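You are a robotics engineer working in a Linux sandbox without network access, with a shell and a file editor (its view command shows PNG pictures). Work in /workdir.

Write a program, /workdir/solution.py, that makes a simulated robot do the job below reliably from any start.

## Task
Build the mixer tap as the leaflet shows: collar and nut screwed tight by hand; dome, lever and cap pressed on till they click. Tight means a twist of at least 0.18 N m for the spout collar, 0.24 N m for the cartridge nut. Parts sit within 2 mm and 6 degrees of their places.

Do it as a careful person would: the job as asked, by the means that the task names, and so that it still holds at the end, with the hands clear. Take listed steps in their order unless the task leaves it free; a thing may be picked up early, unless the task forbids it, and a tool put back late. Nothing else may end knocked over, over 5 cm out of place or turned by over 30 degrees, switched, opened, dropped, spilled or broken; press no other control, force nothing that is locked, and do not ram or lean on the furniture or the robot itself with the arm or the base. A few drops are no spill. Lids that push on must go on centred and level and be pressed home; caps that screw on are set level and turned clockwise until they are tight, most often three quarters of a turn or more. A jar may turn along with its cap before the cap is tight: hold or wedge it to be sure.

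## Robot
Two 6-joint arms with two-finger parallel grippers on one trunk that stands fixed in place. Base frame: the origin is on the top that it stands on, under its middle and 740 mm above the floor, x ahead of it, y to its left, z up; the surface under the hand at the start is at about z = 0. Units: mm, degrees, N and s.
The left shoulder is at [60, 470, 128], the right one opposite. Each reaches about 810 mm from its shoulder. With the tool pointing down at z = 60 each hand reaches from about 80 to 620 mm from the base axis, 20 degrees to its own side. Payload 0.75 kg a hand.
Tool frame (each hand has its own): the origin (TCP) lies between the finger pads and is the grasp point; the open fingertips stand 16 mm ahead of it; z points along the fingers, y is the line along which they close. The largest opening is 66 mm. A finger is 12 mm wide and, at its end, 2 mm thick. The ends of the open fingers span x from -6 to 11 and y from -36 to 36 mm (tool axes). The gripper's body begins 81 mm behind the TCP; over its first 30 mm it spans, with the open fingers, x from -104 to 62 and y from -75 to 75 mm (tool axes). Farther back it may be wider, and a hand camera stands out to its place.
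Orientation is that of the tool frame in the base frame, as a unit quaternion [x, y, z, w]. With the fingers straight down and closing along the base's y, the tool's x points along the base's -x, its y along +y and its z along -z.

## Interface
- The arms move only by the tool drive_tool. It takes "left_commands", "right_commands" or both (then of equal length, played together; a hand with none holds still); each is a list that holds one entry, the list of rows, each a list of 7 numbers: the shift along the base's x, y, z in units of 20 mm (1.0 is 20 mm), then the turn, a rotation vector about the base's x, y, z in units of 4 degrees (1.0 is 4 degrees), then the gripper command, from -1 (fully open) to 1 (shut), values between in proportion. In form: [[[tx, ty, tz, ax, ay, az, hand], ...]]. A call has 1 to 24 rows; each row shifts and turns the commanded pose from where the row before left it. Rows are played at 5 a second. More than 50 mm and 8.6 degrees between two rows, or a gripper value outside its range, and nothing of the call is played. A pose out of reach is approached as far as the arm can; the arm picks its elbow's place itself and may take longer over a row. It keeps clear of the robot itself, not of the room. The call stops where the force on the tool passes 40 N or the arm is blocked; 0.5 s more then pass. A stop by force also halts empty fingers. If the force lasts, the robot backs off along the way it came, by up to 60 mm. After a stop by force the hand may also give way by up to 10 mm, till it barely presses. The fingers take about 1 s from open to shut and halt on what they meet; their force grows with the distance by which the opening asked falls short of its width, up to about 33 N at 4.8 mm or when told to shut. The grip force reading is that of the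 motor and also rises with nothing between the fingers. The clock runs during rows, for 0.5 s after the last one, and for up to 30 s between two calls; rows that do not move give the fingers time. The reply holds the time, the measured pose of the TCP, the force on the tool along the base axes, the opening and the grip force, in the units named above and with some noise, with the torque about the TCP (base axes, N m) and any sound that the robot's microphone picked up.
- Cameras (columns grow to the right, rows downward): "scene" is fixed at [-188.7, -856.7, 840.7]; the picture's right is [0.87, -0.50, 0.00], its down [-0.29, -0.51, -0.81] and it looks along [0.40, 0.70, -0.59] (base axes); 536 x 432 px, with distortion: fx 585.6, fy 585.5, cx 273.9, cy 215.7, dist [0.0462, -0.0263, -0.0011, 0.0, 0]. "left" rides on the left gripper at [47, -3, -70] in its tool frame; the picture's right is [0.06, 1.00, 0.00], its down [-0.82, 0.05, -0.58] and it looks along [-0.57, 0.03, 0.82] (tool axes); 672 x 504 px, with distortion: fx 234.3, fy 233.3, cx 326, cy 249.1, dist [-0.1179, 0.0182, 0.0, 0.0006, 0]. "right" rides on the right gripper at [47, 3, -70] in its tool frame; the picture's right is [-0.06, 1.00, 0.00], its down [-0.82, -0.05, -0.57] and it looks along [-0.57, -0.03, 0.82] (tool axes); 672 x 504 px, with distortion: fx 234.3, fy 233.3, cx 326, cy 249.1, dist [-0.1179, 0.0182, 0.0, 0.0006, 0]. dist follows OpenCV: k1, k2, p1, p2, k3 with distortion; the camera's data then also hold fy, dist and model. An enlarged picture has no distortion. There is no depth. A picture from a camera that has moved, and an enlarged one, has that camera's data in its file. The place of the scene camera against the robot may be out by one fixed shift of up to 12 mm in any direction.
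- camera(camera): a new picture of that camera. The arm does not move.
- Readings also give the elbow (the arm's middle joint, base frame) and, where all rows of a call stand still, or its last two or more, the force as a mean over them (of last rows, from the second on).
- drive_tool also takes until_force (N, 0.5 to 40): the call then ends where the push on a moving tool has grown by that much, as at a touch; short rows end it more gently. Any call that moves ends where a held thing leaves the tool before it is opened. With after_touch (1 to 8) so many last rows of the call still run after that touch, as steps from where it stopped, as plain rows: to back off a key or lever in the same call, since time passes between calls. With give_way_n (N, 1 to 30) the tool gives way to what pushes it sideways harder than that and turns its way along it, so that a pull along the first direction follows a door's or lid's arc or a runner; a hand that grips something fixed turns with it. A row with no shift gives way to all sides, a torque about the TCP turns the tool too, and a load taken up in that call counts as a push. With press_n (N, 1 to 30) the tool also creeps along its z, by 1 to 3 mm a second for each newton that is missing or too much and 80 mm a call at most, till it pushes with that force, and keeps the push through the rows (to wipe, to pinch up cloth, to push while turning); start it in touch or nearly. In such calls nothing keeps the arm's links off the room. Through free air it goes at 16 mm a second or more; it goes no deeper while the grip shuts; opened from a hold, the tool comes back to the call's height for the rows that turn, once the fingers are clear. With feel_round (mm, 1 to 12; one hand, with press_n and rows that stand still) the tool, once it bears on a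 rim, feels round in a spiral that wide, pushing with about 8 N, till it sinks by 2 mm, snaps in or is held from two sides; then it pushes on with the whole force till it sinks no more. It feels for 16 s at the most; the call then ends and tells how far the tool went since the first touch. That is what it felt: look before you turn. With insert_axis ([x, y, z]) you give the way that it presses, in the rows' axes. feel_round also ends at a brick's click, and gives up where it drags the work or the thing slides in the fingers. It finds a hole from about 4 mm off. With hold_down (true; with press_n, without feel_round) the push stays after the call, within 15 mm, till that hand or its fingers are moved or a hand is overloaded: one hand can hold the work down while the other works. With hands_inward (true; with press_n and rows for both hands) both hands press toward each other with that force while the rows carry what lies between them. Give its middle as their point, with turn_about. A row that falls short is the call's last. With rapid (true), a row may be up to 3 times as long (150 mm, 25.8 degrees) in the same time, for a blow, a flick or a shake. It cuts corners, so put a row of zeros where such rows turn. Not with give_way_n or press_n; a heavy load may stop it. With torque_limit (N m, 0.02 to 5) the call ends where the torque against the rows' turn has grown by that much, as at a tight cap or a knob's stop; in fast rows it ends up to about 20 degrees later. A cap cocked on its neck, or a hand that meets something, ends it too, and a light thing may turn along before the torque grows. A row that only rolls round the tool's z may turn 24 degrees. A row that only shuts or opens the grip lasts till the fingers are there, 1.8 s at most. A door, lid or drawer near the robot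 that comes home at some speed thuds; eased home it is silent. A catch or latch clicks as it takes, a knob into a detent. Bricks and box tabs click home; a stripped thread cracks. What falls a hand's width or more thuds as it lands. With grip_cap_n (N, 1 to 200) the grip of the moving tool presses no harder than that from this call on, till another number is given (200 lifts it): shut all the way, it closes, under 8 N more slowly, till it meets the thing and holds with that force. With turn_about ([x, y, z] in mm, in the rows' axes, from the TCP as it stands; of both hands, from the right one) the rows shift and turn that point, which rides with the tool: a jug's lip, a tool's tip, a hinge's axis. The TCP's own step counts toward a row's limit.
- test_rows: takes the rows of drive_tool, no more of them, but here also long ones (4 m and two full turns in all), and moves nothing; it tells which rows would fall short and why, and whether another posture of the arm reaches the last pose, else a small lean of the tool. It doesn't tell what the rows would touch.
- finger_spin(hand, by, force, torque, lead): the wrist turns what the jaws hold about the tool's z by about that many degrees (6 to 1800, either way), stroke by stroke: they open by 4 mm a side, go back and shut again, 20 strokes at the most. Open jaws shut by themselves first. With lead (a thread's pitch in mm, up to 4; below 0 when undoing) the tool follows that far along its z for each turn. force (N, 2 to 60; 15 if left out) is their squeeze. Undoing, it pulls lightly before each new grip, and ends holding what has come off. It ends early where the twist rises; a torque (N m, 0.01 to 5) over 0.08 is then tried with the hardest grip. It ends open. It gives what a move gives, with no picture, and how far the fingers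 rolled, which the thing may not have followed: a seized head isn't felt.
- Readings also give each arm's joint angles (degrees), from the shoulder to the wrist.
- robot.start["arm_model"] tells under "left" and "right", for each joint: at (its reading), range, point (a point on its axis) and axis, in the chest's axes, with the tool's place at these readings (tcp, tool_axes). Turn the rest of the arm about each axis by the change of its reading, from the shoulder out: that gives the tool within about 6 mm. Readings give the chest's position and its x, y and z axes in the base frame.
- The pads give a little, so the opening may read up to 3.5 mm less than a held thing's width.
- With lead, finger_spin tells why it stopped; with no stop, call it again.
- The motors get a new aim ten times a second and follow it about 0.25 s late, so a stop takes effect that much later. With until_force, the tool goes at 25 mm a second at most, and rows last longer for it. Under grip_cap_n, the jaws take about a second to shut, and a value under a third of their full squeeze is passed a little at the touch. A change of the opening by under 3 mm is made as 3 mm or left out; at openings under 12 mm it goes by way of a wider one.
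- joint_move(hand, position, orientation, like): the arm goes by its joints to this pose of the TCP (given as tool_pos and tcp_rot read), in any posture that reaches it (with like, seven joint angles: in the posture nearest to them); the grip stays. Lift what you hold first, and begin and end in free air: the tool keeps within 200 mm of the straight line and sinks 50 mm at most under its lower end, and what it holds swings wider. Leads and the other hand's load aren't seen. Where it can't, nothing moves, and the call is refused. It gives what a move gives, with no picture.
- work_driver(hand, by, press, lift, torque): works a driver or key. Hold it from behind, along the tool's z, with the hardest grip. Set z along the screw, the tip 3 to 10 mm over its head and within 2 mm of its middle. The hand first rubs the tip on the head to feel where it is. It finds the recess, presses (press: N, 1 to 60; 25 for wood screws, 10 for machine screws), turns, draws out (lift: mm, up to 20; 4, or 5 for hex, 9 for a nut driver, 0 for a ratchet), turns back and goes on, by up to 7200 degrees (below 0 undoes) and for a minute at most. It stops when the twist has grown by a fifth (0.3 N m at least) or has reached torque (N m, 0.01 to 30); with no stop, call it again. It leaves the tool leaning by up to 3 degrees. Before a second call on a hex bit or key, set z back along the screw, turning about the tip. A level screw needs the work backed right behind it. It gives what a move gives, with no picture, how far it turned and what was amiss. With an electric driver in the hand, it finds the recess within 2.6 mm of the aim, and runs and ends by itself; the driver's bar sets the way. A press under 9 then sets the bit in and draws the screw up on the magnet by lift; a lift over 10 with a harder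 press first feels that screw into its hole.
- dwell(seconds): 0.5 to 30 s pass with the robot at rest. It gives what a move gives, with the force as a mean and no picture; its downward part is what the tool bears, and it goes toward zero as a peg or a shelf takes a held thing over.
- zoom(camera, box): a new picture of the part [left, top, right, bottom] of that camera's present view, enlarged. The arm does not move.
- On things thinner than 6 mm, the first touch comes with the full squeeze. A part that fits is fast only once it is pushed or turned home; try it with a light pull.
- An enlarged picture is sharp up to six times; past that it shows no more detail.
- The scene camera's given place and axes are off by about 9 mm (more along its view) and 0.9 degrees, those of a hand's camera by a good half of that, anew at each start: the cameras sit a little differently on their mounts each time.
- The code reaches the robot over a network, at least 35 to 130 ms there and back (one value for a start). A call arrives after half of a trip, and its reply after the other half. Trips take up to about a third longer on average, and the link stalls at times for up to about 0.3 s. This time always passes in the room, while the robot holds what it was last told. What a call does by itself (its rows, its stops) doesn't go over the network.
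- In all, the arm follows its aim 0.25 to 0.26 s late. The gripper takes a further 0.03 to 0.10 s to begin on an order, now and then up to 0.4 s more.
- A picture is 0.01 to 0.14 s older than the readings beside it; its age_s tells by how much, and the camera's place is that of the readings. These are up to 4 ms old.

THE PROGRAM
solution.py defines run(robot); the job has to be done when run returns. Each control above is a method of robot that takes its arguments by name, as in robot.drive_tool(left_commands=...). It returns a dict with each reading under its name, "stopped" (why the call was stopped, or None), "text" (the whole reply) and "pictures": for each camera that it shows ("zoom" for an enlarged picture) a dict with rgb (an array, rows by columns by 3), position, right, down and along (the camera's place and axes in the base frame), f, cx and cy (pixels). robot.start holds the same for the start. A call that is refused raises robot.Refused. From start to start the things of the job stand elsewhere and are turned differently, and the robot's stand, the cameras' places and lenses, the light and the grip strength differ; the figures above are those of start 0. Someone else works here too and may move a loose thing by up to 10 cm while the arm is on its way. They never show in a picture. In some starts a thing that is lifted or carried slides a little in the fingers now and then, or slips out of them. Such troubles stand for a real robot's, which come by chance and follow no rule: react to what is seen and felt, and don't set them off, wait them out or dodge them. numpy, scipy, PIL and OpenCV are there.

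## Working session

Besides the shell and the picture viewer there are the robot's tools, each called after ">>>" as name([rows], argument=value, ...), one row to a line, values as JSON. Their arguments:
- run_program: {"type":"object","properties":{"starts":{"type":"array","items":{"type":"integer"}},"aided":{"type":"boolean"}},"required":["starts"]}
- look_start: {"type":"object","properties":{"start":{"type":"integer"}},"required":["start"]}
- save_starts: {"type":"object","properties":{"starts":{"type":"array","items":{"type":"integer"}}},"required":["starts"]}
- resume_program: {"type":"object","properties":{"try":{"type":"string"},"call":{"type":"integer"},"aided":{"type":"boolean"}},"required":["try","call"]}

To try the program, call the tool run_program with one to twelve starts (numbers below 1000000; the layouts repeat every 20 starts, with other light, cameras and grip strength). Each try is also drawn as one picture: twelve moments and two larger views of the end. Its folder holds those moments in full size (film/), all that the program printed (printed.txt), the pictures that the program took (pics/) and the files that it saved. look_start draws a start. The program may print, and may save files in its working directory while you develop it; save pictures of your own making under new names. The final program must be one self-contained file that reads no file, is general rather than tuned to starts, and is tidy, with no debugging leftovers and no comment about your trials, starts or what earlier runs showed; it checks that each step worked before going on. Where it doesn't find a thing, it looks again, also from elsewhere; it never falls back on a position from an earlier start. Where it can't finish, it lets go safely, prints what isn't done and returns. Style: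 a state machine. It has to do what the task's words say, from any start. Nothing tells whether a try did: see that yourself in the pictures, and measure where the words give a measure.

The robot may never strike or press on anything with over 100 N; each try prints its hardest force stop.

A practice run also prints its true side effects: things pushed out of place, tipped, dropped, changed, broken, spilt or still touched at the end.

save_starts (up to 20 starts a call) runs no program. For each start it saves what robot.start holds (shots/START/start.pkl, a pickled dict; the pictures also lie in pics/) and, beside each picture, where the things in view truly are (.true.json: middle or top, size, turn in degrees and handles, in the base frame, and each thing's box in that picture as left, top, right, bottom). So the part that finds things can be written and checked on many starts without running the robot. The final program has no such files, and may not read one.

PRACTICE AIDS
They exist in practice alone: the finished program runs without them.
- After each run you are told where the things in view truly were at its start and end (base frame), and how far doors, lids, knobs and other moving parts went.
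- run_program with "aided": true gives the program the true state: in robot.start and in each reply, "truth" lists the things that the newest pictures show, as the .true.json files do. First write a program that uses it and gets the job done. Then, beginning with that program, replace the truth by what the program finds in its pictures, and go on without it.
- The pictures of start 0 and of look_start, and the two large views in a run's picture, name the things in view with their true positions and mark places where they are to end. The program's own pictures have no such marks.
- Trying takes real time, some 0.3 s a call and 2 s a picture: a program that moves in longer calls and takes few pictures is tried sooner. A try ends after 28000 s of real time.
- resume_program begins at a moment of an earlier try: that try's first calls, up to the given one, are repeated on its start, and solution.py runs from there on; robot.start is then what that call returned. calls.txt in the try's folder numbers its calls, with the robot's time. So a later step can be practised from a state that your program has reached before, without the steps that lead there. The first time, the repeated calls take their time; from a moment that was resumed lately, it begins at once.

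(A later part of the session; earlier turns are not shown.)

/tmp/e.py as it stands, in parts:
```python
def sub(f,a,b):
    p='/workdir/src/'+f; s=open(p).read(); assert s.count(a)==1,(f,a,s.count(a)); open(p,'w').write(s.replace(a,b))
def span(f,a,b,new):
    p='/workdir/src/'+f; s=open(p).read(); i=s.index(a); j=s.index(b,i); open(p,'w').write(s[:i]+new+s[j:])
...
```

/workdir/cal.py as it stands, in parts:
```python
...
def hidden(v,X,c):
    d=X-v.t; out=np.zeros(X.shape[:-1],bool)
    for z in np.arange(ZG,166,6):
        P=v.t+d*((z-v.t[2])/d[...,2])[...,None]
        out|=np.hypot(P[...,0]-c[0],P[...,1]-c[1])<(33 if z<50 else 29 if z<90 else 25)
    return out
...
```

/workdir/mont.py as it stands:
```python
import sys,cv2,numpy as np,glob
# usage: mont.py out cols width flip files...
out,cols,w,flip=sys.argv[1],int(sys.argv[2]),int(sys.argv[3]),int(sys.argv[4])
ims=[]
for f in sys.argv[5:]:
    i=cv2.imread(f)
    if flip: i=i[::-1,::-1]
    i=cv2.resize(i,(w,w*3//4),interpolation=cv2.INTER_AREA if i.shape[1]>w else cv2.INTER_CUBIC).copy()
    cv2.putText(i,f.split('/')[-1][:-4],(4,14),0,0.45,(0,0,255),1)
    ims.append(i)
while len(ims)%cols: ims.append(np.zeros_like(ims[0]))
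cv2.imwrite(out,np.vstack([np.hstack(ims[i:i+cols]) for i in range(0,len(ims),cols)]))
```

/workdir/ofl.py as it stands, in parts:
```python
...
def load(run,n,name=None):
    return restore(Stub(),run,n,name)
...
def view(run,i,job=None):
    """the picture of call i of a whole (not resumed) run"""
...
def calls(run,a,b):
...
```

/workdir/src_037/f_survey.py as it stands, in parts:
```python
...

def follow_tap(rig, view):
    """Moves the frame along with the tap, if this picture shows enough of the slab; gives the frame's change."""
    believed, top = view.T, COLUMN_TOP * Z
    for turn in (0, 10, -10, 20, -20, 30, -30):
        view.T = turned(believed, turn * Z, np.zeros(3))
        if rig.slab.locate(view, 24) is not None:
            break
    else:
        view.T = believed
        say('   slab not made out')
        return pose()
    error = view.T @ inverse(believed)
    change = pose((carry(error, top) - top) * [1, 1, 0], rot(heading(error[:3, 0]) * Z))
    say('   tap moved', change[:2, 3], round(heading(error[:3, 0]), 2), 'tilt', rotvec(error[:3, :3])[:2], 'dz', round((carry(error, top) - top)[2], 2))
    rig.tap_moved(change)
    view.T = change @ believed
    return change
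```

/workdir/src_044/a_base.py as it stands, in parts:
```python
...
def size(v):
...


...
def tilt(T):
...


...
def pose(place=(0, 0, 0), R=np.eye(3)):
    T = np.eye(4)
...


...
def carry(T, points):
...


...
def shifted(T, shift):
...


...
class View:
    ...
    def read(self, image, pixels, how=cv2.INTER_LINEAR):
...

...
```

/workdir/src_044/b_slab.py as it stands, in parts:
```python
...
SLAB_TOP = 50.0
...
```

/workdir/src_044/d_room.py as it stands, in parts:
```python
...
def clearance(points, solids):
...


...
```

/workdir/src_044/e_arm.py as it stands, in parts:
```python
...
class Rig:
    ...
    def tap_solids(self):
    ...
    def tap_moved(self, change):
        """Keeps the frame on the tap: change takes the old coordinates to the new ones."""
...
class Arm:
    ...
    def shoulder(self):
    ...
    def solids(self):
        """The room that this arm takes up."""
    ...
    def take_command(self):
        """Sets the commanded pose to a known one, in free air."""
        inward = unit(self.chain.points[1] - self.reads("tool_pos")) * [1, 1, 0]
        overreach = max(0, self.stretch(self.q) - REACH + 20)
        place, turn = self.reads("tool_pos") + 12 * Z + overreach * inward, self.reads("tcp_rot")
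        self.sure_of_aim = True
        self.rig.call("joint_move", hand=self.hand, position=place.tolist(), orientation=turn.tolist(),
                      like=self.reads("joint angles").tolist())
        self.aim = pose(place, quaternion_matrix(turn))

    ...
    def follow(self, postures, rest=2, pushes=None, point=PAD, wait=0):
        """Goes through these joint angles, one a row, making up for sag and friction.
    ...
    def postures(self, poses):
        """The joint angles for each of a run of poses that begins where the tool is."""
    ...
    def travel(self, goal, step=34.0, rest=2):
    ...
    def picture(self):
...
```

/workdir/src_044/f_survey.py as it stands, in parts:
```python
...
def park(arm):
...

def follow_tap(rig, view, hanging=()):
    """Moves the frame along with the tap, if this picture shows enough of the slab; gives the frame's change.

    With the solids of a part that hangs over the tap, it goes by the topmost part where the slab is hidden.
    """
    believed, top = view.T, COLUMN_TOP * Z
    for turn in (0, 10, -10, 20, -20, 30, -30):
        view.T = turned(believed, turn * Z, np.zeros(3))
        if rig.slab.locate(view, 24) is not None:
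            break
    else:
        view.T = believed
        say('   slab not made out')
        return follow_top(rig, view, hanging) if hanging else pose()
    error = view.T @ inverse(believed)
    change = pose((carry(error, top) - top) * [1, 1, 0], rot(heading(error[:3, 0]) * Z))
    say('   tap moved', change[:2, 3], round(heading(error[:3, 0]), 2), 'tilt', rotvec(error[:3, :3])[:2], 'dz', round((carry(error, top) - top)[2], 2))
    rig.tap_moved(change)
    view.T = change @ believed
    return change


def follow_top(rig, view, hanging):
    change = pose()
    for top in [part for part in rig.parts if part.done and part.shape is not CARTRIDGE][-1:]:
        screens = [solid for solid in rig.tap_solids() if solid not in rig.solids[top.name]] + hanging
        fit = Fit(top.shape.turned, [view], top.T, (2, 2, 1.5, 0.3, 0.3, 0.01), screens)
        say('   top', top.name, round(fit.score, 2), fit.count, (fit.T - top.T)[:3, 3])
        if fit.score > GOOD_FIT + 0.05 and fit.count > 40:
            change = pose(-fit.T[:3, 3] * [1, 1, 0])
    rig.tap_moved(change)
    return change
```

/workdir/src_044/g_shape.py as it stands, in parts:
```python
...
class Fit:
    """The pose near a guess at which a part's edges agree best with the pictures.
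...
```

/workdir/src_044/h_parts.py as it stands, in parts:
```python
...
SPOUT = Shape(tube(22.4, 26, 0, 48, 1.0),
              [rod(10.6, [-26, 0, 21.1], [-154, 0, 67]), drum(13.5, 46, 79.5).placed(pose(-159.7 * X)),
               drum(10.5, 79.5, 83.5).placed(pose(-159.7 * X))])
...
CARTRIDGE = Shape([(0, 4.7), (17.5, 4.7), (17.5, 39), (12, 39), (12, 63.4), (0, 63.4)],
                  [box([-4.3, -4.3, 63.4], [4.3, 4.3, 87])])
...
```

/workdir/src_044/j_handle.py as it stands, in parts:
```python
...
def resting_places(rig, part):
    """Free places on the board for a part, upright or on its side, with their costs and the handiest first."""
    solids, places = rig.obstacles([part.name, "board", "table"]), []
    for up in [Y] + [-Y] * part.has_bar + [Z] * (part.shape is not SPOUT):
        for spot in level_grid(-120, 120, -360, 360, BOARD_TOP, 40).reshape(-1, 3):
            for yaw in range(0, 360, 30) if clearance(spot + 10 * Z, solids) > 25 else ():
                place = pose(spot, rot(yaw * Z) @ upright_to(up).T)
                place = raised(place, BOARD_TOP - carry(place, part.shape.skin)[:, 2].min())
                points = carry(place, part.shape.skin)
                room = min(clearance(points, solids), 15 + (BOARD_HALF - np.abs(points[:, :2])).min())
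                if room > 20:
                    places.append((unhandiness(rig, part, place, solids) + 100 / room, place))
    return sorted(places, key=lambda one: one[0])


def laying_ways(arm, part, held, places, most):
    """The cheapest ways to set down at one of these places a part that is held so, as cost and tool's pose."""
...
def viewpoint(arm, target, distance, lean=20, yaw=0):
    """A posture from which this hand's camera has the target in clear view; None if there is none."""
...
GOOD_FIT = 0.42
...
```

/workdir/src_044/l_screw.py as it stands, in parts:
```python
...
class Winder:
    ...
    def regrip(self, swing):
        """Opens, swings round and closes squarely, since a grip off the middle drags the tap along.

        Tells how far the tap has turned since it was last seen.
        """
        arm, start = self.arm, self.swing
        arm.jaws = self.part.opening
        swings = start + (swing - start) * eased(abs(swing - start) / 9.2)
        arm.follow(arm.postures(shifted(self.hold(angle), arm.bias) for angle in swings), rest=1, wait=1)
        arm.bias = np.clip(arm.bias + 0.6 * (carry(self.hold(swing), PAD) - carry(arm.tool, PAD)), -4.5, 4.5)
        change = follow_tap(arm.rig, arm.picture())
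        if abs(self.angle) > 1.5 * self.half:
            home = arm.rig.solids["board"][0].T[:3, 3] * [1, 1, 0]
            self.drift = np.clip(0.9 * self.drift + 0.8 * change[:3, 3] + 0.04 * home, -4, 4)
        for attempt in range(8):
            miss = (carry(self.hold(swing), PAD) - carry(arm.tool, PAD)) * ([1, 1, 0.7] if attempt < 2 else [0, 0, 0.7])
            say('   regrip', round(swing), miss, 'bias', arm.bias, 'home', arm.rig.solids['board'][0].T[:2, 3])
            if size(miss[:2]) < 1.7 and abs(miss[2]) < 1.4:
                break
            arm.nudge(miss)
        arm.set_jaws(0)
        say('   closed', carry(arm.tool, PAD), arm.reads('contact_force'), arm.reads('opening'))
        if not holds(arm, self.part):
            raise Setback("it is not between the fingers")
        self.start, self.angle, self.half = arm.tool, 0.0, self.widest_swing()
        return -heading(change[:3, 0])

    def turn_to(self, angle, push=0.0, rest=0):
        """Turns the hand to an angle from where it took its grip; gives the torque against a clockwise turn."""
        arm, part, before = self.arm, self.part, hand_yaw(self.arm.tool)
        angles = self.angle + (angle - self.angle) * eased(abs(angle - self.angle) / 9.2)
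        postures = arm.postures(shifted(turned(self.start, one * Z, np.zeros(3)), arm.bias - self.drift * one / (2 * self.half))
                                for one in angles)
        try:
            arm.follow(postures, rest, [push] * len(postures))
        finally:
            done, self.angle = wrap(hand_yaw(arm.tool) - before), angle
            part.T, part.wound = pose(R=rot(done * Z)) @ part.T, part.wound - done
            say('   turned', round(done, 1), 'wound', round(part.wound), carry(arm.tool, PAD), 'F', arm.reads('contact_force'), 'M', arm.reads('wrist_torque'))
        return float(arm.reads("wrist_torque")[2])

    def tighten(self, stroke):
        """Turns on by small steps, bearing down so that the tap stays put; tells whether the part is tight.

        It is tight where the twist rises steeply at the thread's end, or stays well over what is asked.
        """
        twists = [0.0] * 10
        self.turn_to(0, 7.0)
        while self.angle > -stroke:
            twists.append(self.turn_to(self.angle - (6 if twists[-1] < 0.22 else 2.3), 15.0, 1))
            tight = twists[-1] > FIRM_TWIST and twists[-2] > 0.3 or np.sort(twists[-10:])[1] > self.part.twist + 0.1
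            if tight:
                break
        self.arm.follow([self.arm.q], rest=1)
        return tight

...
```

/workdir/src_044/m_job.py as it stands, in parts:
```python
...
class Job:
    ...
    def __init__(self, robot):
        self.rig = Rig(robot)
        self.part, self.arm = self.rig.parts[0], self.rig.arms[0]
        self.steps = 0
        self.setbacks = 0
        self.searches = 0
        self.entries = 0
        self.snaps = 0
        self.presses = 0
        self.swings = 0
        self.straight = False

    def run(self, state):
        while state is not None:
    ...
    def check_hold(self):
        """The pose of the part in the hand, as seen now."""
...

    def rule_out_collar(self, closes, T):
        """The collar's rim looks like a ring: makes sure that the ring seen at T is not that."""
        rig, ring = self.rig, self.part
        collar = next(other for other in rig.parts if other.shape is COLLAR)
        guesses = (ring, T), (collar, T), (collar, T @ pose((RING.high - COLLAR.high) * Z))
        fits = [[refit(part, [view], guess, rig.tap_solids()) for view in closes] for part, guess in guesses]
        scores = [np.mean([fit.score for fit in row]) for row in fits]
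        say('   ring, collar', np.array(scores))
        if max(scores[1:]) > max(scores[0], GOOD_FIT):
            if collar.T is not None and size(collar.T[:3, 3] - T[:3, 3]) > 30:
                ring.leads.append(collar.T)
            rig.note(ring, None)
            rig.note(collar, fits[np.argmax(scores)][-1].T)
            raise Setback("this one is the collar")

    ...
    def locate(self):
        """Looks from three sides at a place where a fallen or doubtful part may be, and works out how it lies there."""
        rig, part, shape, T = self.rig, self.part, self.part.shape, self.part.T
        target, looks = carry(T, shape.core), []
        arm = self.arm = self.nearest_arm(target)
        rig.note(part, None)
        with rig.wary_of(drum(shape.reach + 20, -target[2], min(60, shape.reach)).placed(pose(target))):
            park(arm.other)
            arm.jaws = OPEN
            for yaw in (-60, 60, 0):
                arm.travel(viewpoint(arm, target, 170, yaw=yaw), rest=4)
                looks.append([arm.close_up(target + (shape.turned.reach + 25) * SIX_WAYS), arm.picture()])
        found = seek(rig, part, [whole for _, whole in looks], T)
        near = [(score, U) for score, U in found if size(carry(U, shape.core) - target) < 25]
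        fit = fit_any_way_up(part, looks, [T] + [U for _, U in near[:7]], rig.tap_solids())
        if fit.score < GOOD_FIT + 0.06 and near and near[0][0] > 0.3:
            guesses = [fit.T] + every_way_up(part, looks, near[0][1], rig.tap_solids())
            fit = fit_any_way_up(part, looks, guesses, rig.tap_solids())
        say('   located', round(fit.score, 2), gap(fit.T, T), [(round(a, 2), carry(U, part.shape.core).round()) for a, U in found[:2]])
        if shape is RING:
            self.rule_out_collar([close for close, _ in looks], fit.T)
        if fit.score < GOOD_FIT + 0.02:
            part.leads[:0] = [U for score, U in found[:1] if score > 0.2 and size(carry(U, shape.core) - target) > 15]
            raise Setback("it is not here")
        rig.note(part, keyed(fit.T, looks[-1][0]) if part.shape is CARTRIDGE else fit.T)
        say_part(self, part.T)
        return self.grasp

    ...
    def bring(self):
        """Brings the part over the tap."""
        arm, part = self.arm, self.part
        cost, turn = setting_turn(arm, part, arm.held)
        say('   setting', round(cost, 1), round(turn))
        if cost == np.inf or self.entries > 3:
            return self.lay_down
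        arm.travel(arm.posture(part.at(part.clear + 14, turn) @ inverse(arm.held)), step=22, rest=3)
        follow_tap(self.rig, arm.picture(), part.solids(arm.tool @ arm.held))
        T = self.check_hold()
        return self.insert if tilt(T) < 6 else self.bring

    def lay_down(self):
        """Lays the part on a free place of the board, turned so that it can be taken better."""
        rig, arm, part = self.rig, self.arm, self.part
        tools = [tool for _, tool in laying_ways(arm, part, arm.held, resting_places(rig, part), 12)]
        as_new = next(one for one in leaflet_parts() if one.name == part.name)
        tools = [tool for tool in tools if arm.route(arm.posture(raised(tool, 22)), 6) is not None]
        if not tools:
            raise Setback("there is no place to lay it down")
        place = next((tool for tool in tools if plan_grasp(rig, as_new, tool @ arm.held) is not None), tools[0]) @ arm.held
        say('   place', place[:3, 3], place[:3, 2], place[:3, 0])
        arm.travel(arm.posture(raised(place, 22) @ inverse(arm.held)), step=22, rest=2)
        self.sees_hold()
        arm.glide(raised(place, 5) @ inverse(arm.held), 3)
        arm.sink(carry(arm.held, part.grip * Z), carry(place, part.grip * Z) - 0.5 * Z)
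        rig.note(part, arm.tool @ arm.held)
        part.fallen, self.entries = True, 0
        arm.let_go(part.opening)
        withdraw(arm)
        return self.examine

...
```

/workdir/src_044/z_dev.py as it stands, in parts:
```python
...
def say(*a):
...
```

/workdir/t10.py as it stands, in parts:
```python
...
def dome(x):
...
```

```bash
cd /workdir && cat src/i_search.py
```

```text
# ---------------------------------------------------------------- searching the table

LEAFLET_LEAN = 36.0
PEG_TOP = 46.0      # where the spout lodges when it falls back on its peg


def directions(step, widest):
    """Unit vectors about step degrees apart that lean from z by no more than widest."""
    return [rot(tilt * along(turn)) @ Z for tilt in np.arange(0, widest + 1e-6, step)
            for turn in np.linspace(0, 360, max(1, round(360 * np.sin(np.radians(tilt)) / step)), endpoint=False)]


def warmth(view, pixels):
    """How much redder than the grey slab the picture is: wood has about 0.4."""
    tones = view.read(view.tones, pixels)
    return tones[..., 0] - tones[..., 2] - view.arm.white


def unhidden(eye, points, screens):
    samples = points[..., None, :] + (eye - points)[..., None, :] * np.linspace(0.0, 0.9, 22)[:, None]
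    return np.all([solid.distance(samples).min(-1) > 0 for solid in screens] + [samples[..., 0, 0] < np.inf], 0)


def swung(shape, T, views):
    """A part turned about its own axis so that its bar lies on a grey band, and how clear that band is."""
    bar = shape.extras[0]
    line = carry(bar.T, np.outer(np.linspace(-0.7, 0.7, 12), bar.half[1] * Z if bar.is_round else bar.half[0] * X))
    poses, merits = [T @ pose(R=rot(angle * Z)) for angle in range(0, 360, 2)], np.zeros(180)
    points = np.array([carry(P, line) for P in poses])
    for view in views:
        aside = 17 * unit(np.cross(points[:, -1:] - points[:, :1], points - view.eye))
        left, middle, right = (warmth(view, view.pixels(points + side * aside)) for side in (-1, 0, 1))
        merits += (np.clip(np.minimum(left, right) - middle, -0.1, 0.3) * view.shows(view.pixels(points))).mean(1)
    merits = gaussian_filter1d(merits / max(1, len(views)), 1.5, mode="wrap")
    return merits.max(), poses[merits.argmax()]


def keyed(T, view, least=0.08):
    """The cartridge turned about its own axis so that its red dot lies toward its -x, if either dot shows."""
    shoulder = np.array([[r * along(angle) + 39 * Z for r in (13.7, 14.7, 15.7)] for angle in range(0, 360, 2)])
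    pixels, rays = view.pixels(carry(T, shoulder)), unit(carry(inverse(T), view.eye) - shoulder)
    hidden = CARTRIDGE.contains(shoulder[..., None, :] + rays[..., None, :] * np.linspace(1, 60, 40)[:, None]).any(-1)
    shown = (view.shows(pixels) & ~hidden).all(1)
    red, green, blue = gaussian_filter1d(view.read(view.tones, pixels).mean(1), 2, 0, mode="wrap").T
    merits = np.zeros(180)
    for tint, half_turns in ((blue - green, 0), ((red - green) / 3, 1)):
        spot = np.where(shown, tint - np.maximum(np.roll(tint, 9), np.roll(tint, -9)), 0)
        merits += np.roll(np.maximum(spot, 0), 90 * half_turns)
    say('    key', 2 * merits.argmax(), round(merits.max(), 3), 'next', round(np.roll(merits, -merits.argmax())[10:-10].max(), 3))
    return T @ pose(R=rot(2 * merits.argmax() * Z)) if merits.max() > least else T


def find_leaflet(views):
    """The room that the leaflet's stand takes up, found by the straight foot of its grey face; None if it isn't seen."""
    grid = level_grid(BOARD_HALF[0], 380, -480, 480, 0, 2.0)
    pixels = [view.pixels(grid) for view in views]
    shown = np.array([view.shows(where) for view, where in zip(views, pixels)])
    grey = (np.array([np.abs(warmth(view, where)) < 0.2 for view, where in zip(views, pixels)]) & shown).sum(0)
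    grey = cv2.morphologyEx(np.uint8(grey > 0.5 * shown.sum(0)), cv2.MORPH_CLOSE, np.ones((3, 3)))
    count, labels, stats, _ = cv2.connectedComponentsWithStats(cv2.morphologyEx(grey, cv2.MORPH_OPEN, np.ones((21, 21))))
    if count < 2:
        return None
    face = labels == 1 + stats[1:, cv2.CC_STAT_AREA].argmax()
    columns = np.flatnonzero(face.any(0))
    foot = grid[face.argmax(0)[columns], columns]
    slope, offset = theilslopes(foot[:, 0], foot[:, 1])[:2]
    ends = foot[np.abs(foot[:, 0] - slope * foot[:, 1] - offset) < 8][[0, -1], 1]
    place = np.array([offset + slope * ends.mean() - 2, ends.mean(), 0])
    half = (ends[1] - ends[0]) / 2 * np.hypot(1, slope) + 4
    stand = pose(place, rot(-np.degrees(np.arctan(slope)) * Z) @ rot(LEAFLET_LEAN * Y))
    return box([0, -half, -20], [150, half, 335]).placed(stand)


def steepness(image):
    """The size of a colour picture's slope, and a complex number at twice its angle."""
    total = doubled = 0
    for colour in cv2.split(image):
        square = np.square(cv2.Sobel(colour, -1, 0, 1) + 1j * cv2.Sobel(colour, -1, 1, 0))
        total, doubled = total + np.abs(square), doubled + square
    return np.sqrt(total) / 8, doubled


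class Search:
    """Pictures laid flat just over a support, in which the parts' outlines are sought tile by tile."""

    CELL, TILE, RIM = 1.5, 30, 60

    def __init__(self, views, support, middle, tiles, screens=()):
        self.views, self.screens = views, list(screens)
        self.floor = 2 * support.half[-1]
        self.level = self.floor + 12
        half = (self.TILE * np.array(tiles) / 2 + self.RIM - 0.5) * self.CELL
        self.grid = level_grid(*np.ravel([middle[:2] - half, middle[:2] + half], "F"), self.level, self.CELL)
        self.ground = np.float32([self.floor * (support.distance(row - 18 * Z) < 0) for row in self.grid])
        self.fields, self.worths = (np.array(column) for column in zip(*map(self._lay_flat, views)))
        spots = slice(self.RIM + self.TILE // 2, -self.RIM, self.TILE)
        self.tiles = [(middle, self.views_of(middle)) for middle in self.grid[spots, spots].reshape(-1, 3)]

    def _lay_flat(self, view):
        """For each cell, in hundredths: its edge (at twice its angle), greyness and warmth; and the worth of every fifth."""
        rough, shape = self.grid[2::5, 2::5], self.ground.shape[::-1]
        pixels = view.pixels(rough).astype(np.float32)
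        down, across = np.gradient(pixels, axis=(0, 1))
        worth = np.sqrt(np.abs(down[..., 0] * across[..., 1] - down[..., 1] * across[..., 0]))
        worth *= unit(view.eye - rough)[..., 2] * view.shows(pixels)
        worth *= [unhidden(view.eye, row, self.screens + view.screens) for row in rough]
        pixels = cv2.resize(pixels, shape)
        tones, shown = view.read(view.tones, pixels), view.shows(pixels) & (cv2.resize(worth, shape) > 0)
        (fine, doubled), (broad, _) = steepness(tones), steepness(blur(tones, 2.0))
        sharp, warm = np.maximum(fine - broad, 0), (tones[..., 0] - tones[..., 2] - view.arm.white) * shown
        edge = doubled / (np.abs(doubled) + 1e-9) * sharp / (sharp + 0.02) * shown
        layers = blur(edge.real, 0.7), blur(edge.imag, 0.7), -np.where(shown, np.clip(warm, 0, 0.55), 0.45), warm
        return [np.int8(np.clip(100 * layer, -127, 127).round()) for layer in layers], worth

    def _windows(self, points, span):
        """The first cells of the squares of that many cells that have these points in their middles."""
        cells = np.round((points[..., :2] - self.grid[0, 0, :2]) / self.CELL).astype(int) - span // 2
        return np.moveaxis(np.clip(cells, 0, np.array(self.grid.shape[:2]) - span), -1, 0)

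    def views_of(self, place, most=3):
        """The numbers of the pictures that show a place best, from different sides."""
        i, j = self._windows(place, 50) // 5
        worths = self.worths[:, i:i + 10, j:j + 10].reshape(len(self.views), -1)
        worths = worths.mean(1) * (worths > 0).mean(1) ** 4
        chosen = []
        while len(chosen) < most and worths.max() > 0.1:
            chosen.append(worths.argmax())
            worths = worths * [min(1, between(view.eye - place, self.views[chosen[-1]].eye - place) / 15)
                               for view in self.views]
        return chosen

    def _has_tint(self, part, middle, chosen):
        i, j = self._windows(middle, 48)
        warm = np.median(self.fields[chosen, 3, i:i + 48, j:j + 48], 0) / 100
        return np.mean({"blue": warm < -0.4, "brass": warm > 0.75}.get(part.tint, True)) > 0.03

    def _slide(self, part, T, index, span):
        """How well an outline and a grey body agree with one picture, for each shift over a square."""
        eye, shape = self.views[index].eye, part.shape.turned
        points, normals = shape.sketch(carry(inverse(T), eye))
        normals = normals @ T[:3, :3].T
        angles = 2 * np.arctan2(normals[:, 1], normals[:, 0])
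        spots = np.vstack(shape.top if abs(T[2, 2]) > 0.7 else shape.flank @ rot(heading(carry(inverse(T), eye)) * Z).T)
        greyness = (part.tint == "grey" and self.floor < SLAB_TOP) * np.repeat([2, -2], len(spots) // 2) / len(spots)
        weights = np.r_[np.cos(angles) / len(points), np.sin(angles) / len(points), greyness] / 100
        layers = np.repeat([0, 1, 2], [len(points), len(points), len(spots)])
        points = carry(T, np.vstack([points, points, spots]))
        i, j = self._windows(eye + (points - eye) * ((self.level - eye[2]) / (points[:, 2:] - eye[2])), span)
        windows = sliding_window_view(self.fields[index], (span, span), (1, 2))[layers, i, j]
        return np.tensordot(weights.astype(np.float32), windows, 1)

    def _in_tile(self, part, middle, chosen, axes, taken):
        """For each of these axes: the best score and pose of a part's turned body in one tile, resting on something."""
        margin, lifts, shape = 10, np.arange(-12.0, 15, 2.0), part.shape
        i, j = self._windows(middle, self.TILE)
        cells = self.grid[i:i + self.TILE, j:j + self.TILE]
        room = np.min([solid.distance(cells - lower * Z) for solid in taken for lower in (0, 14)], 0)
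        for axis in axes:
            R = upright_to(axis)
            T = pose(middle * [1, 1, 0] - R @ shape.core, R)
            T = raised(T, self.floor - carry(T, shape.hull)[:, 2].min())
            feet = carry(T, shape.hull)
            feet = feet[feet[:, 2] < self.level]
            ground = sliding_window_view(self.ground, (self.TILE, self.TILE))[tuple(self._windows(feet, self.TILE))]
            afloat = lifts[:, None, None] - (ground - feet[:, 2, None, None]).max(0)
            afloat = np.minimum(np.abs(afloat), np.abs(afloat - part.stand * (axis[2] > 0.99) * (ground.min(0) > 0)))
            total = -0.03 * np.clip(afloat - 1, 0, 8) - 0.002 * min(25, between(axis, Z)) - 9 * (room < 0.4 * shape.radius)
            for index in chosen:
                ray = carry(T, shape.core) - self.views[index].eye
                cells = np.clip(np.round(np.outer(lifts, ray[:2] / -ray[2]) / self.CELL), -margin, margin).astype(int)
                slid = sliding_window_view(self._slide(part, T, index, self.TILE + 2 * margin), total.shape[1:])
                total += slid[cells[:, 0] + margin, cells[:, 1] + margin] / len(chosen)
            k, *cell = np.unravel_index(total.argmax(), total.shape)
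            yield total.max(), shifted(T, np.r_[(np.array(cell) - self.TILE // 2) * self.CELL, lifts[k]])

    def find(self, part, taken, widest, most):
        """The likeliest unlike poses, with their scores, of a part that leans by up to widest.

        It is clear of the solids that are taken; no more than most tiles are gone through finely.
        """
        tiles = [tile for tile in self.tiles if len(tile[1]) > 1 and self._has_tint(part, *tile)]
        tiles.sort(key=lambda tile: -max(score for score, _ in self._in_tile(part, *tile, directions(45, widest), taken)))
        found = (one for tile in tiles[:most] for one in self._in_tile(part, *tile, directions(12.5, widest), taken))
        best = []
        for score, T in sorted(found, key=lambda one: -one[0]):
            if len(best) < 10 and all(size(T[:3, 3] - U[:3, 3]) > 25 or between(T[:3, 2], U[:3, 2]) > 30 for _, U in best):
                best.append((score, T))
        if part.has_bar:
            swings = [swung(part.shape, T, [self.views[k] for k in self.views_of(T[:3, 3], 4)]) for _, T in best]
            best = [(score + 2 * merit - 0.3, T) for (score, _), (merit, T) in zip(best, swings)]
        say('    runners', part.name, [(round(float(a), 2), carry(U, part.shape.middle).round().tolist(), round(tilt(U))) for a, U in sorted(best, key=lambda one: -one[0])[:3]])
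        return sorted(best, key=lambda one: -one[0])


def unexplained(view, known, tint):
    """For each pixel: how far it has a part's colour rather than the wood's, and whether it shows no known thing."""
    warm = view.tones[..., 0] - view.tones[..., 2] - view.arm.white
    pixels = view.pixels(level_grid(-150, 150, -390, 390, BOARD_TOP, 10))
    wood = np.percentile(view.read(warm, pixels)[view.shows(pixels)], 60)
    alike = np.clip((warm - wood - 0.4) / 0.2 if tint == "brass" else (0.6 - warm / wood) / 0.3, 0, 1)
    free = view.free.copy()
    for solid in known + view.screens:
        pixels = view.pixels(solid.skin(10.0))
        pixels = np.int32(pixels[np.abs(pixels - view.c).max(1) < 450])
        if len(pixels):
            cv2.fillConvexPoly(free, cv2.convexHull(pixels), 0)
    free = cv2.erode(free, np.ones((5, 5)))
    return np.dstack([alike * free, free]).astype(np.float32)


def find_lumps(views, known, part):
    """The three places where the pictures agree best on a lump of a part's colour and size."""
    grid = level_grid(-270, 300, -471, 471, BOARD_TOP + 10, 3.0)
    votes = sum(view.read(unexplained(view, known, part.tint), view.pixels(grid)) for view in views)
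    share, width = np.square(votes[..., 0] / (votes[..., 1] + 0.5)), part.shape.radius / 3
    merits, places = blur(share, 0.7 * width) - 1.5 * blur(share, 2 * width), []
    while len(places) < 3:
        places.append(grid[np.unravel_index(merits.argmax(), merits.shape)])
        merits[np.linalg.norm(grid - places[-1], axis=-1) < 50] = -1
    return places


OVERVIEW = [(160, 110, -25, 32), (120, 260, 0, 22), (-100, 230, 0, 8), (20, 290, -70, 5), (-130, 200, -90, 5)]
SOUGHT = {CARTRIDGE: (100, 0.2), NUT: (25, 0.33), CAP: (25, 0.5), SPOUT: (25, 0.3), RING: (0, 0.5), DOME: (25, 0.45),
          COLLAR: (25, 0.35), LEVER: (25, 0.3)}     # the widest lean and the least score


def overview(rig, swing):
    """Pictures of the whole table from above things that may be anywhere; swing turns the viewpoints."""
    views, leaflet = [], rig.solids.get("leaflet", [box([190, -480, 0], [600, 480, 290])])
    with rig.wary_of(box([-260, -480, 0], [190, 480, 110]), *leaflet):
        for arm in sorted(rig.arms, key=is_parked):
            side = np.sign(arm.shoulder[1])
            park(arm.other)
            for x, y, yaw, lean in OVERVIEW:
                for distance in (320, 360):
                    T = arm.facing(np.array([x, side * y, BOARD_TOP]), distance, side * (yaw + swing), lean, aside=5)
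                    q = arm.posture(T)
                    if q is not None and arm.route(q) is not None:
                        arm.travel(q, rest=4)
                        views.append(arm.picture())
                        break
    return views


def seek(rig, part, views, T):
    """The likeliest poses, with their scores, of a part that lies any way up, about as high as at T and near there."""
    place, floor = carry(T, part.shape.core), carry(T, part.shape.hull)[:, 2].min()
    support = rig.solids["board"][0] if floor < 30 else drum(50, 0, floor).placed(pose(place * [1, 1, 0]))
    others = [solid for other in rig.parts if other is not part and other.T is not None for solid in other.solids()]
    search = Search(views, support, place, [2 + int(part.has_bar * part.shape.reach / 32)] * 2)
    return search.find(part, rig.tap_solids() + rig.solids["leaflet"] + others, 90 if part.is_symmetric else 180, 6)


def fall_leads(rig, part, views, taken):
    """Places to look for a fallen part: on its peg, where lumps are seen, and on the slab."""
    feet = [drum(150, 0, 70).placed(pose(arm.shoulder * [1, 1, 0])) for arm in rig.arms]
    places = [[*peg.T[:2, 3], PEG_TOP] for peg in rig.solids.get("spout's holder", []) if part.shape is SPOUT]
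    places += [[x, y, BOARD_TOP] for x, y, _ in find_lumps(views, taken + feet, part)]
    places += [[x, y, SLAB_TOP] for x in (-38, 38) for y in (-43, 43)]
    return [pose(place - part.shape.low * Z) for place in places]


def find_parts(rig, views):
    """Looks for the leaflet's stand, the cartridge's nest and every loose part.

    A part that may have fallen can lie any way up, also on the slab, and gets several leads to be followed up.
    """
    leaflet = find_leaflet(views)
    if leaflet is not None:
        rig.solids["leaflet"] = [leaflet]
    if "leaflet" not in rig.solids:
        raise Setback("the leaflet's stand was not found")
    taken = rig.tap_solids() + rig.solids["leaflet"]
    search = Search(views, rig.solids["board"][0], 22.5 * X, (13, 20), taken)
    loose = [part for shape in SOUGHT for part in rig.parts if part.shape is shape and not part.mounted]
    holders = [solid for part in rig.parts for solid in rig.solids.get(part.name + "'s holder", [])]
    for part in sorted(loose, key=lambda part: part.fallen):
        widest, least = SOUGHT[part.shape]
        found = search.find(part, taken + holders * (not part.fallen), max(widest, 50 * part.fallen), 16)
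        found = found[:3 if part.shape is RING else 1]
        part.leads = [T for score, T in found if score > max(least, found[0][0] - 0.3)]
        if part.fallen:
            part.leads += fall_leads(rig, part, views, taken)
        rig.note(part, part.next_lead())
        taken = taken + rig.solids[part.name]
    if "nest" not in rig.solids:
        nest = Part("nest", NEST, (0, 0, 0, 0), [(0, 0, 0)], tint="wood")
        nests = [T for score, T in search.find(nest, taken, 0, 16)[:1] if score > 0.4]
        nested = [part.T for part in rig.parts if part.shape is CARTRIDGE and part.T is not None and tilt(part.T) < 7]
        for T in nests or nested:
            rig.solids["nest"] = [box([-26, -26, 0], [26, 26, 24]).placed(pose(T[:3, 3] * [1, 1, 0]))]
```

```bash
cd /workdir && for r in runs/03[7-9]_* runs/04[0-5]_*; do [ -f $r/log.txt ] && awk -v r=$r '/STATE locate/{p=$3; c=$0; sub(/.*call /,"",c); sub(/ .*/,"",c)} /located/{s=$2; getline; if($0~/ring, collar/) getline; if ($0~/SETBACK/) {if (s>0.33) printf "%s %s %s %s NO; ", r,p,c,s} else {t=$0; sub(/.*truth d/,"",t); sub(/tilt.*/,"",t); if (s<0.5) printf "%s %s %s %s ok %s; ", r,p,c,s,t}}' $r/log.txt; done | sed 's/runs\///g; s/_start/_/g'; export OMP_NUM_THREADS=1 OPENBLAS_NUM_THREADS=1; echo; python - <<'E'
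from ofl import *
run='045_start1007'
fs=[view(run,i).file for i in calls(run,751,762)+calls(run,847,856)]
os.system('python mont.py v/m.png 6 330 1 '+' '.join(fs))
E
```

```text
037_244 spout 166 0.49 ok  [ 0.6 -0.6 -2. ] ; 037_244 spout 189 0.49 ok  [ 0.3 -0.4 -1.6] ; 037_244 spout 212 0.49 ok  [ 0.7  0.1 -1.9] ; 037_244 spout 235 0.49 ok  [ 0.1  0.  -1.6] ; 037_244 spout 258 0.49 ok  [ 0.2  0.2 -1.8] ; 037_244 spout 281 0.49 ok  [ 0.1  0.4 -1.9] ; 037_244 spout 304 0.49 ok  [-0.1  0.1 -1.6] ; 037_244 spout 327 0.49 ok  [-0.2 -0.3 -1.4] ; 037_245 lower 270 0.41 NO; 037_245 lower 352 0.36 NO; 037_249 lever 601 0.49 ok  [ 1.9  0.4 -1.4] ; 037_249 lever 629 0.48 ok  [ 1.7  0.4 -2.1] ; 038_269 cap 352 0.38 NO; 038_269 cap 365 0.38 NO; 038_269 cap 426 0.34 NO; 039_275 lower 90 0.47 ok  [ 0.   0.2 -0.9] ; 039_275 lever 560 0.42 NO; 042_325   0.16 ok DRAG collar setback it is not here; 043_346 upper 273 0.41 NO; 043_346 upper 286 0.41 NO; 043_346 upper 319 0.4 NO; 043_346 upper 332 0.4 NO; 045_1007 dome 751 0.41 NO; 045_1007 dome 798 0.35 NO; 045_1007 dome 822 0.41 NO; 045_1007 dome 847 0.48 ok  [-166.7 -398.2    5. ] ; 045_1007 dome 858 0.47 ok  [-166.4 -399.     3.8] ; 045_1007 dome 877 0.47 ok  [-166.4 -399.2    2.8] ; 045_1007 dome 905 0.41 NO; 045_1007 dome 999 0.35 NO; 
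```

View /workdir/v/m.png

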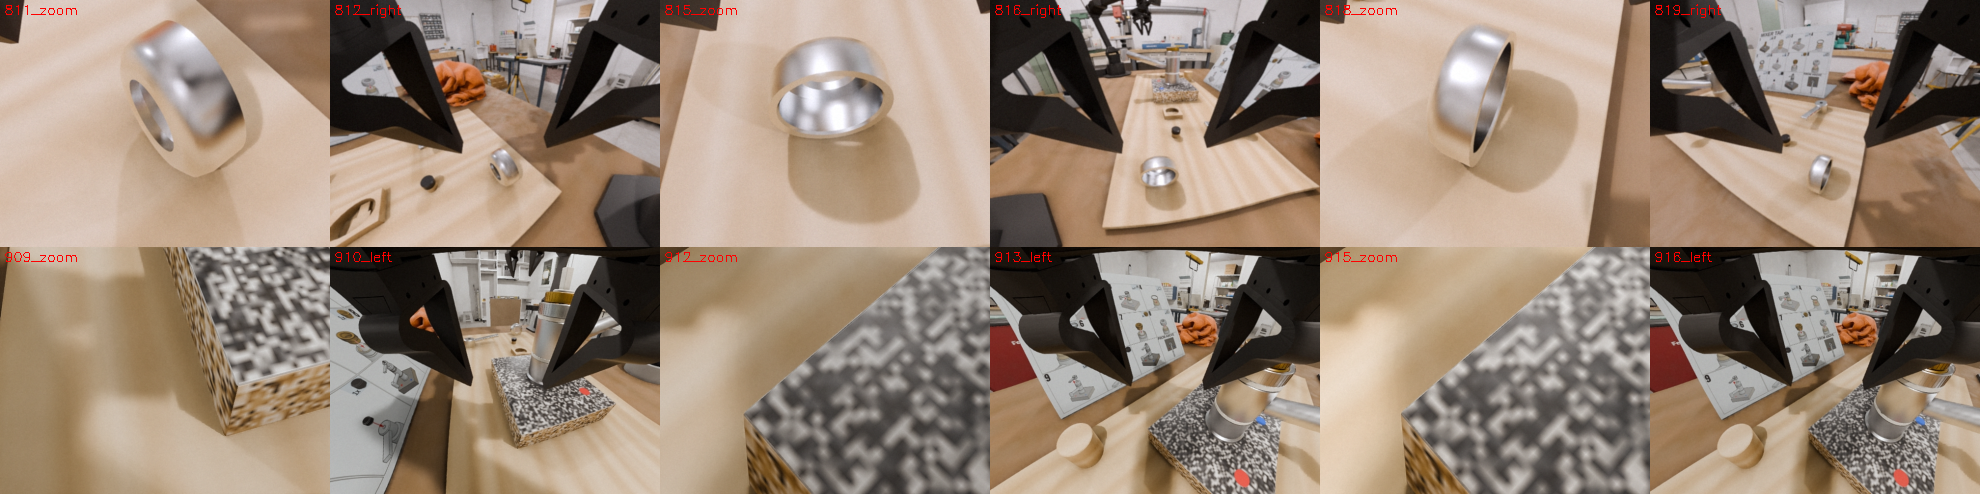

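```bash
cd /workdir && export OMP_NUM_THREADS=1 OPENBLAS_NUM_THREADS=1
cat ed.py - > /tmp/e.py <<'E'
# the tap's frame
sub('f_survey.py','''def follow_tap(rig, view, hanging=()):
    """Moves the frame along with the tap, if this picture shows enough of the slab; gives the frame's change.

    With the solids of a part that hangs over the tap, it goes by the topmost part where the slab is hidden.
    """
''','''def follow_tap(rig, view):
    """Moves the frame along with the tap; gives the frame's change, or None if the picture shows too little of the slab."""
''')
sub('f_survey.py','''        return follow_top(rig, view, hanging) if hanging else pose()
''','''        return None
''')
span('f_survey.py','def follow_top(rig, view, hanging):','    rig.tap_moved(change)\n    return change\n\n\n@@@','') if 0 else None
s=open('/workdir/src/f_survey.py').read()
i=s.index('def follow_top(')
s=s[:i]+'''def follow_top(rig, view, hanging):
    """Trims the frame by the topmost part on the tap, seen past the solids that hang over it."""
    for top in [part for part in rig.parts if part.done and part.shape is not CARTRIDGE][-1:]:
        screens = [solid for solid in rig.tap_solids() if solid not in rig.solids[top.name]] + hanging
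        fit = Fit(top.shape.turned, [view], top.T, (2, 2, 1.5, 0.3, 0.3, 0.01), screens)
        shift = (fit.T - top.T)[:3, 3]
        say('   top', top.name, round(fit.score, 2), fit.count, shift)
        if fit.score > GOOD_FIT + 0.05 and fit.count > 40 and size(shift) < 2.5:
            rig.tap_moved(pose(-shift * [1, 1, 0]))
'''
open('/workdir/src/f_survey.py','w').write(s)
sub('m_job.py','''        follow_tap(self.rig, arm.picture(), part.solids(arm.tool @ arm.held))
        T = self.check_hold()
''','''        if follow_tap(rig, arm.picture()) is None:
            if self.entries:
                self.sight_tap(arm.other)
            follow_top(rig, arm.picture(), part.solids(arm.tool @ arm.held))
        T = self.check_hold()
''')
sub('m_job.py','''        """Brings the part over the tap."""
        arm, part = self.arm, self.part
''','''        """Brings the part over the tap."""
        rig, arm, part = self.rig, self.arm, self.part
''')
sub('m_job.py','''    def rule_out_collar(self, closes, T):''','''    def sight_tap(self, arm):
        """Lets a free hand see where the tap stands, if it can get a view of the slab."""
        q = viewpoint(arm, np.array([0, 55 * np.sign(arm.shoulder[1]), SLAB_TOP]), 240)
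        if q is not None:
            arm.travel(q, rest=4)
            follow_tap(self.rig, arm.picture())
            park(arm)

    def rule_out_collar(self, closes, T):''')
sub('l_screw.py','''        change = follow_tap(arm.rig, arm.picture())
''','''        change = follow_tap(arm.rig, arm.picture())
        change = pose() if change is None else change
''')
# the commanded pose creeps in the strokes
sub('l_screw.py','''-4.5, 4.5)''','''-7, 7)''')
sub('l_screw.py','''        self.arm.follow([self.arm.q], rest=1)
''','''        self.arm.follow(self.arm.postures([shifted(self.arm.tool, self.arm.bias)]), rest=1)
''')
sub('l_screw.py','''        try:
            arm.follow(postures, rest, [push] * len(postures))
''','''        arm.sure_of_aim = False     # over many strokes the commanded pose creeps away
        try:
            arm.follow(postures, rest, [push] * len(postures))
''')
sub('e_arm.py','''        self.sure_of_aim = True
''','''        self.sure_of_aim, self.bias = True, np.zeros(3)
''')
# laying down and finding again
sub('j_handle.py','''    for up in [Y] + [-Y] * part.has_bar + [Z] * (part.shape is not SPOUT):
''','''    for up in [Y] + [-Y] * part.has_bar + [Z] * (part.shape is not SPOUT):
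        on_edge = up is Y and not part.has_bar and part.shape is not CARTRIDGE
''')
sub('j_handle.py','''solids) + 100 / room, place))''','''solids) + 100 / room + 8 * on_edge, place))''')
sub('m_job.py','''        self.straight = False

''','''        self.just_laid = self.straight = False

''')
sub('m_job.py','''        part.fallen, self.entries = True, 0
''','''        part.fallen, self.just_laid, self.entries = True, True, 0
''')
sub('m_job.py','''        if fit.score < GOOD_FIT + 0.02:
            part.leads[:0]''','''        least, self.just_laid = GOOD_FIT + (-0.05 if self.just_laid else 0.02), False
        if fit.score < least or clearance(carry(fit.T, shape.hull), rig.solids["slab"]) < -5:
            part.leads[:0]''')
E
python /tmp/e.py && diff -r src src_044 | grep -c '^[<>]' && cat > t76.py <<'E'
from ofl import *
job,state=load('045_start1007',743,'lay_down'); rig,arm,part=job.rig,job.arm,job.part
pl=resting_places(rig,part)
print([(round(c,1),T[:3,3].round(),round(tilt(T))) for c,T in pl[:3]])
for c,tool in laying_ways(arm,part,arm.held,pl,12): T=tool@arm.held; print(round(c,1),T[:3,3].round(),round(tilt(T)))
print(viewpoint(arm.other,np.array([0,55,SLAB_TOP]),240))
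E
python t76.py
```

```text
53
[(np.float64(2.8), array([-80., 160.,  12.]), 0), (np.float64(2.8), array([-80., 160.,  12.]), 0), (np.float64(2.8), array([-80., 160.,  12.]), 0)]
5.6 [-120.  160.   12.] 0
5.6 [-120.  160.   12.] 0
6.7 [  80. -160.   12.] 0
6.8 [  80. -160.   12.] 0
6.9 [  80. -160.   12.] 0
7.0 [  80. -160.   12.] 0
7.2 [  80. -160.   12.] 0
7.5 [ 120. -160.   12.] 0
7.6 [ 120. -160.   12.] 0
7.8 [ 120. -160.   12.] 0
7.8 [ 120. -160.   12.] 0
8.0 [-120. -160.   12.] 0
[ 53.76  -1.05 103.67   2.52  48.07  -2.64]
```

```bash
cd /workdir && cat build.sh && cat exp/full.py && cat > exp/r1007.py <<'E'
RESUME = ('045_start1007', 683, 'bring')
E
./build.sh exp/r1007.py
```

```text
#!/bin/sh
# build.sh [experiment.py]: with an argument builds a development version
cd /workdir
if [ -n "$1" ]; then cat src/[a-y]_*.py src/z_dev.py "$@" > solution.py; else python strip.py; fi
python -m py_compile solution.py
MOST_STEPS = 80
```

>>> resume_program(try="045_start1007", call=683, aided=true)

```text
start 1007: the program ran to its end; ended at 1583 s after 146 calls; force stops 0; side effects: none; picture: runs/046_start1007/film.png
truly, at the start (base frame, mm): slide ring middle [470.0, 255.0, 27.0], turned 180.0 degrees; tap spout middle [416.0, 155.0, 52.0], turned -90.0 degrees; slide ring middle [380.0, 255.0, 27.0], turned 180.0 degrees; tap cartridge middle [585.0, -49.0, 35.0], turned 137.0 degrees; spout collar middle [212.0, 221.0, 19.0], turned 177.0 degrees; cartridge nut middle [391.0, -165.0, 23.0], turned 39.0 degrees; dome cover middle [535.0, -162.0, 21.0], turned -111.0 degrees; tap lever middle [447.0, -275.0, 32.0], turned -90.0 degrees; lever cap middle [330.0, -265.0, 26.0], turned -90.0 degrees; tap body middle [370.0, -15.0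, 87.0], turned -90.0 degrees; tap parts board middle [370.0, -15.0, 31.0], turned -90.0 degrees; mixer tap leaflet middle [693.0, -27.0, 133.0], turned -89.0 degrees
truly, at the end (base frame, mm): slide ring middle [371.0, -11.0, 93.0], turned 110.0 degrees; tap spout middle [297.0, -10.0, 136.0], turned -91.0 degrees; slide ring middle [370.0, -11.0, 146.0], turned 89.0 degrees; tap cartridge middle [371.0, -11.0, 157.0], turned -91.0 degrees; spout collar middle [371.0, -11.0, 156.0], turned -75.0 degrees; cartridge nut middle [371.0, -11.0, 164.0], turned 97.0 degrees; dome cover middle [371.0, -11.0, 173.0], turned -77.0 degrees; tap lever middle [329.0, -10.0, 204.0], turned -91.0 degrees; lever cap middle [371.0, -11.0, 212.0], turned -18.0 degrees; tap body middle [371.0, -11.0, 87.0], turned -90.0 degrees; tap parts board middle [370.0, -15.0, 31.0], turned -90.0 degrees; orange t-shirt middle [672.0, -434.0, 44.0], its own corners (two of the hem, then the upper outer ends) [[680.0, -527.0, 3.0], [654.0, -423.0, 2.0], [801.0, -514.0, 12.0], [613.0, -502.0, 1.0]], the middle of its top edge [704.0, -323.0, 5.0], 12% lying open
The tap is built.
```

```bash
cd /workdir && head -30 runs/046_start1007/log.txt | cut -c1-150; grep -c . runs/046_start1007/log.txt; grep "SETBACK\|thumb 10" runs/046_start1007/log.txt
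```

```text
STATE bring dome right call 683 t 1362.0 real 1542
   setting 0.0 40
   slab not made out
   tap moved [-8.11  0.26] -0.02 tilt [0.02 0.06] dz 0.07
   top nut 0.57 105 [-0.72 -0.77  0.09]
   refit dome 0.49 99 [0.02 0.05 0.07 0.11 0.14 0.  ]
   part [ -5.21   2.96 219.2 ] tilt 0.6 yaw 40.6 truth d [-0.7  0.1 -0.2] tilt 1 yaw 17.0 open 50.7
STATE insert dome right call 690 t 1371.4 real 1557
        miss [-1.17 -0.23 -1.81] side 0.84 [3.43 4.55 0.52]
        miss [0.4  0.33 0.04] side -0.15 [3.13 4.35 0.71]
   hover [ -1.01  -1.25 177.46] [3.2 4.3 0.7]
        sink [ -1.36  -1.52 175.16] 1.9 [3.  3.3 1. ]
        sink [ -1.41  -1.48 174.81] 4.7 [3.2 4.5 1.4]
        sink [ -1.32  -1.36 174.67] 7.5 [2.2 2.6 2.6]
        sink [ -1.12  -0.97 174.28] 10.1 [1.9 1.7 4.6]
        wiggle [ -0.88  -1.7  172.33] [ 1.6  1.6 -0.1]
        sink [ -0.81  -1.8  172.22] 13.0 [2.6 1.8 2.8]
        sink [ -0.65  -1.3  170.55] 14.3 [2.4 2.2 2.7]
        sink [ -0.33  -1.27 169.35] 16.2 [3.  2.1 3.8]
   refit dome 0.52 77 [ 0.63  1.09 -3.47  2.2   0.39  0.05]
   part [  0.3   -0.18 165.88] tilt 3.2 yaw 39.9 truth d [-2.2 -1.3  3.1] tilt 12 yaw 18.0 open 50.5
        sink [  0.16  -0.29 174.06] 1.7 [1.7 2.9 4. ]
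        sink [  0.47   0.34 172.4 ] 3.0 [2.5 2.9 6.6]
   down [  0.61   0.93 162.92] 3.7 [2.5 2.9 6.6]
STATE fasten dome right call 706 t 1392.7 real 1600
STATE press dome right call 706 t 1392.7 real 1600
        miss [-1.12  1.04 -0.86] side 1.5 [3.2  5.85 1.91]
        miss [-0.23  0.33 -0.9 ] side 0.38 [2.92 4.65 1.21]
        miss [ 1.01 -0.71 -1.14] side -1.23 [2.93 4.35 0.91]
        miss [ 0.95 -0.9  -0.92] side -1.29 [2.22 4.74 1.5 ]
139
   thumb 10 [  0.83   3.16 183.39] F [-4.2 -5.9 14.5] 29.1
   thumb 10 [  2.15   3.19 210.05] F [-3.2 -4.7 14.8] 12.2
   thumb 10 [  2.13   3.08 219.52] F [-3.4 -7.4 13.7] 4.8
```

```bash
cd /workdir && cp -r src src_047 && ./build.sh exp/full.py
```

```text
(no output)
```

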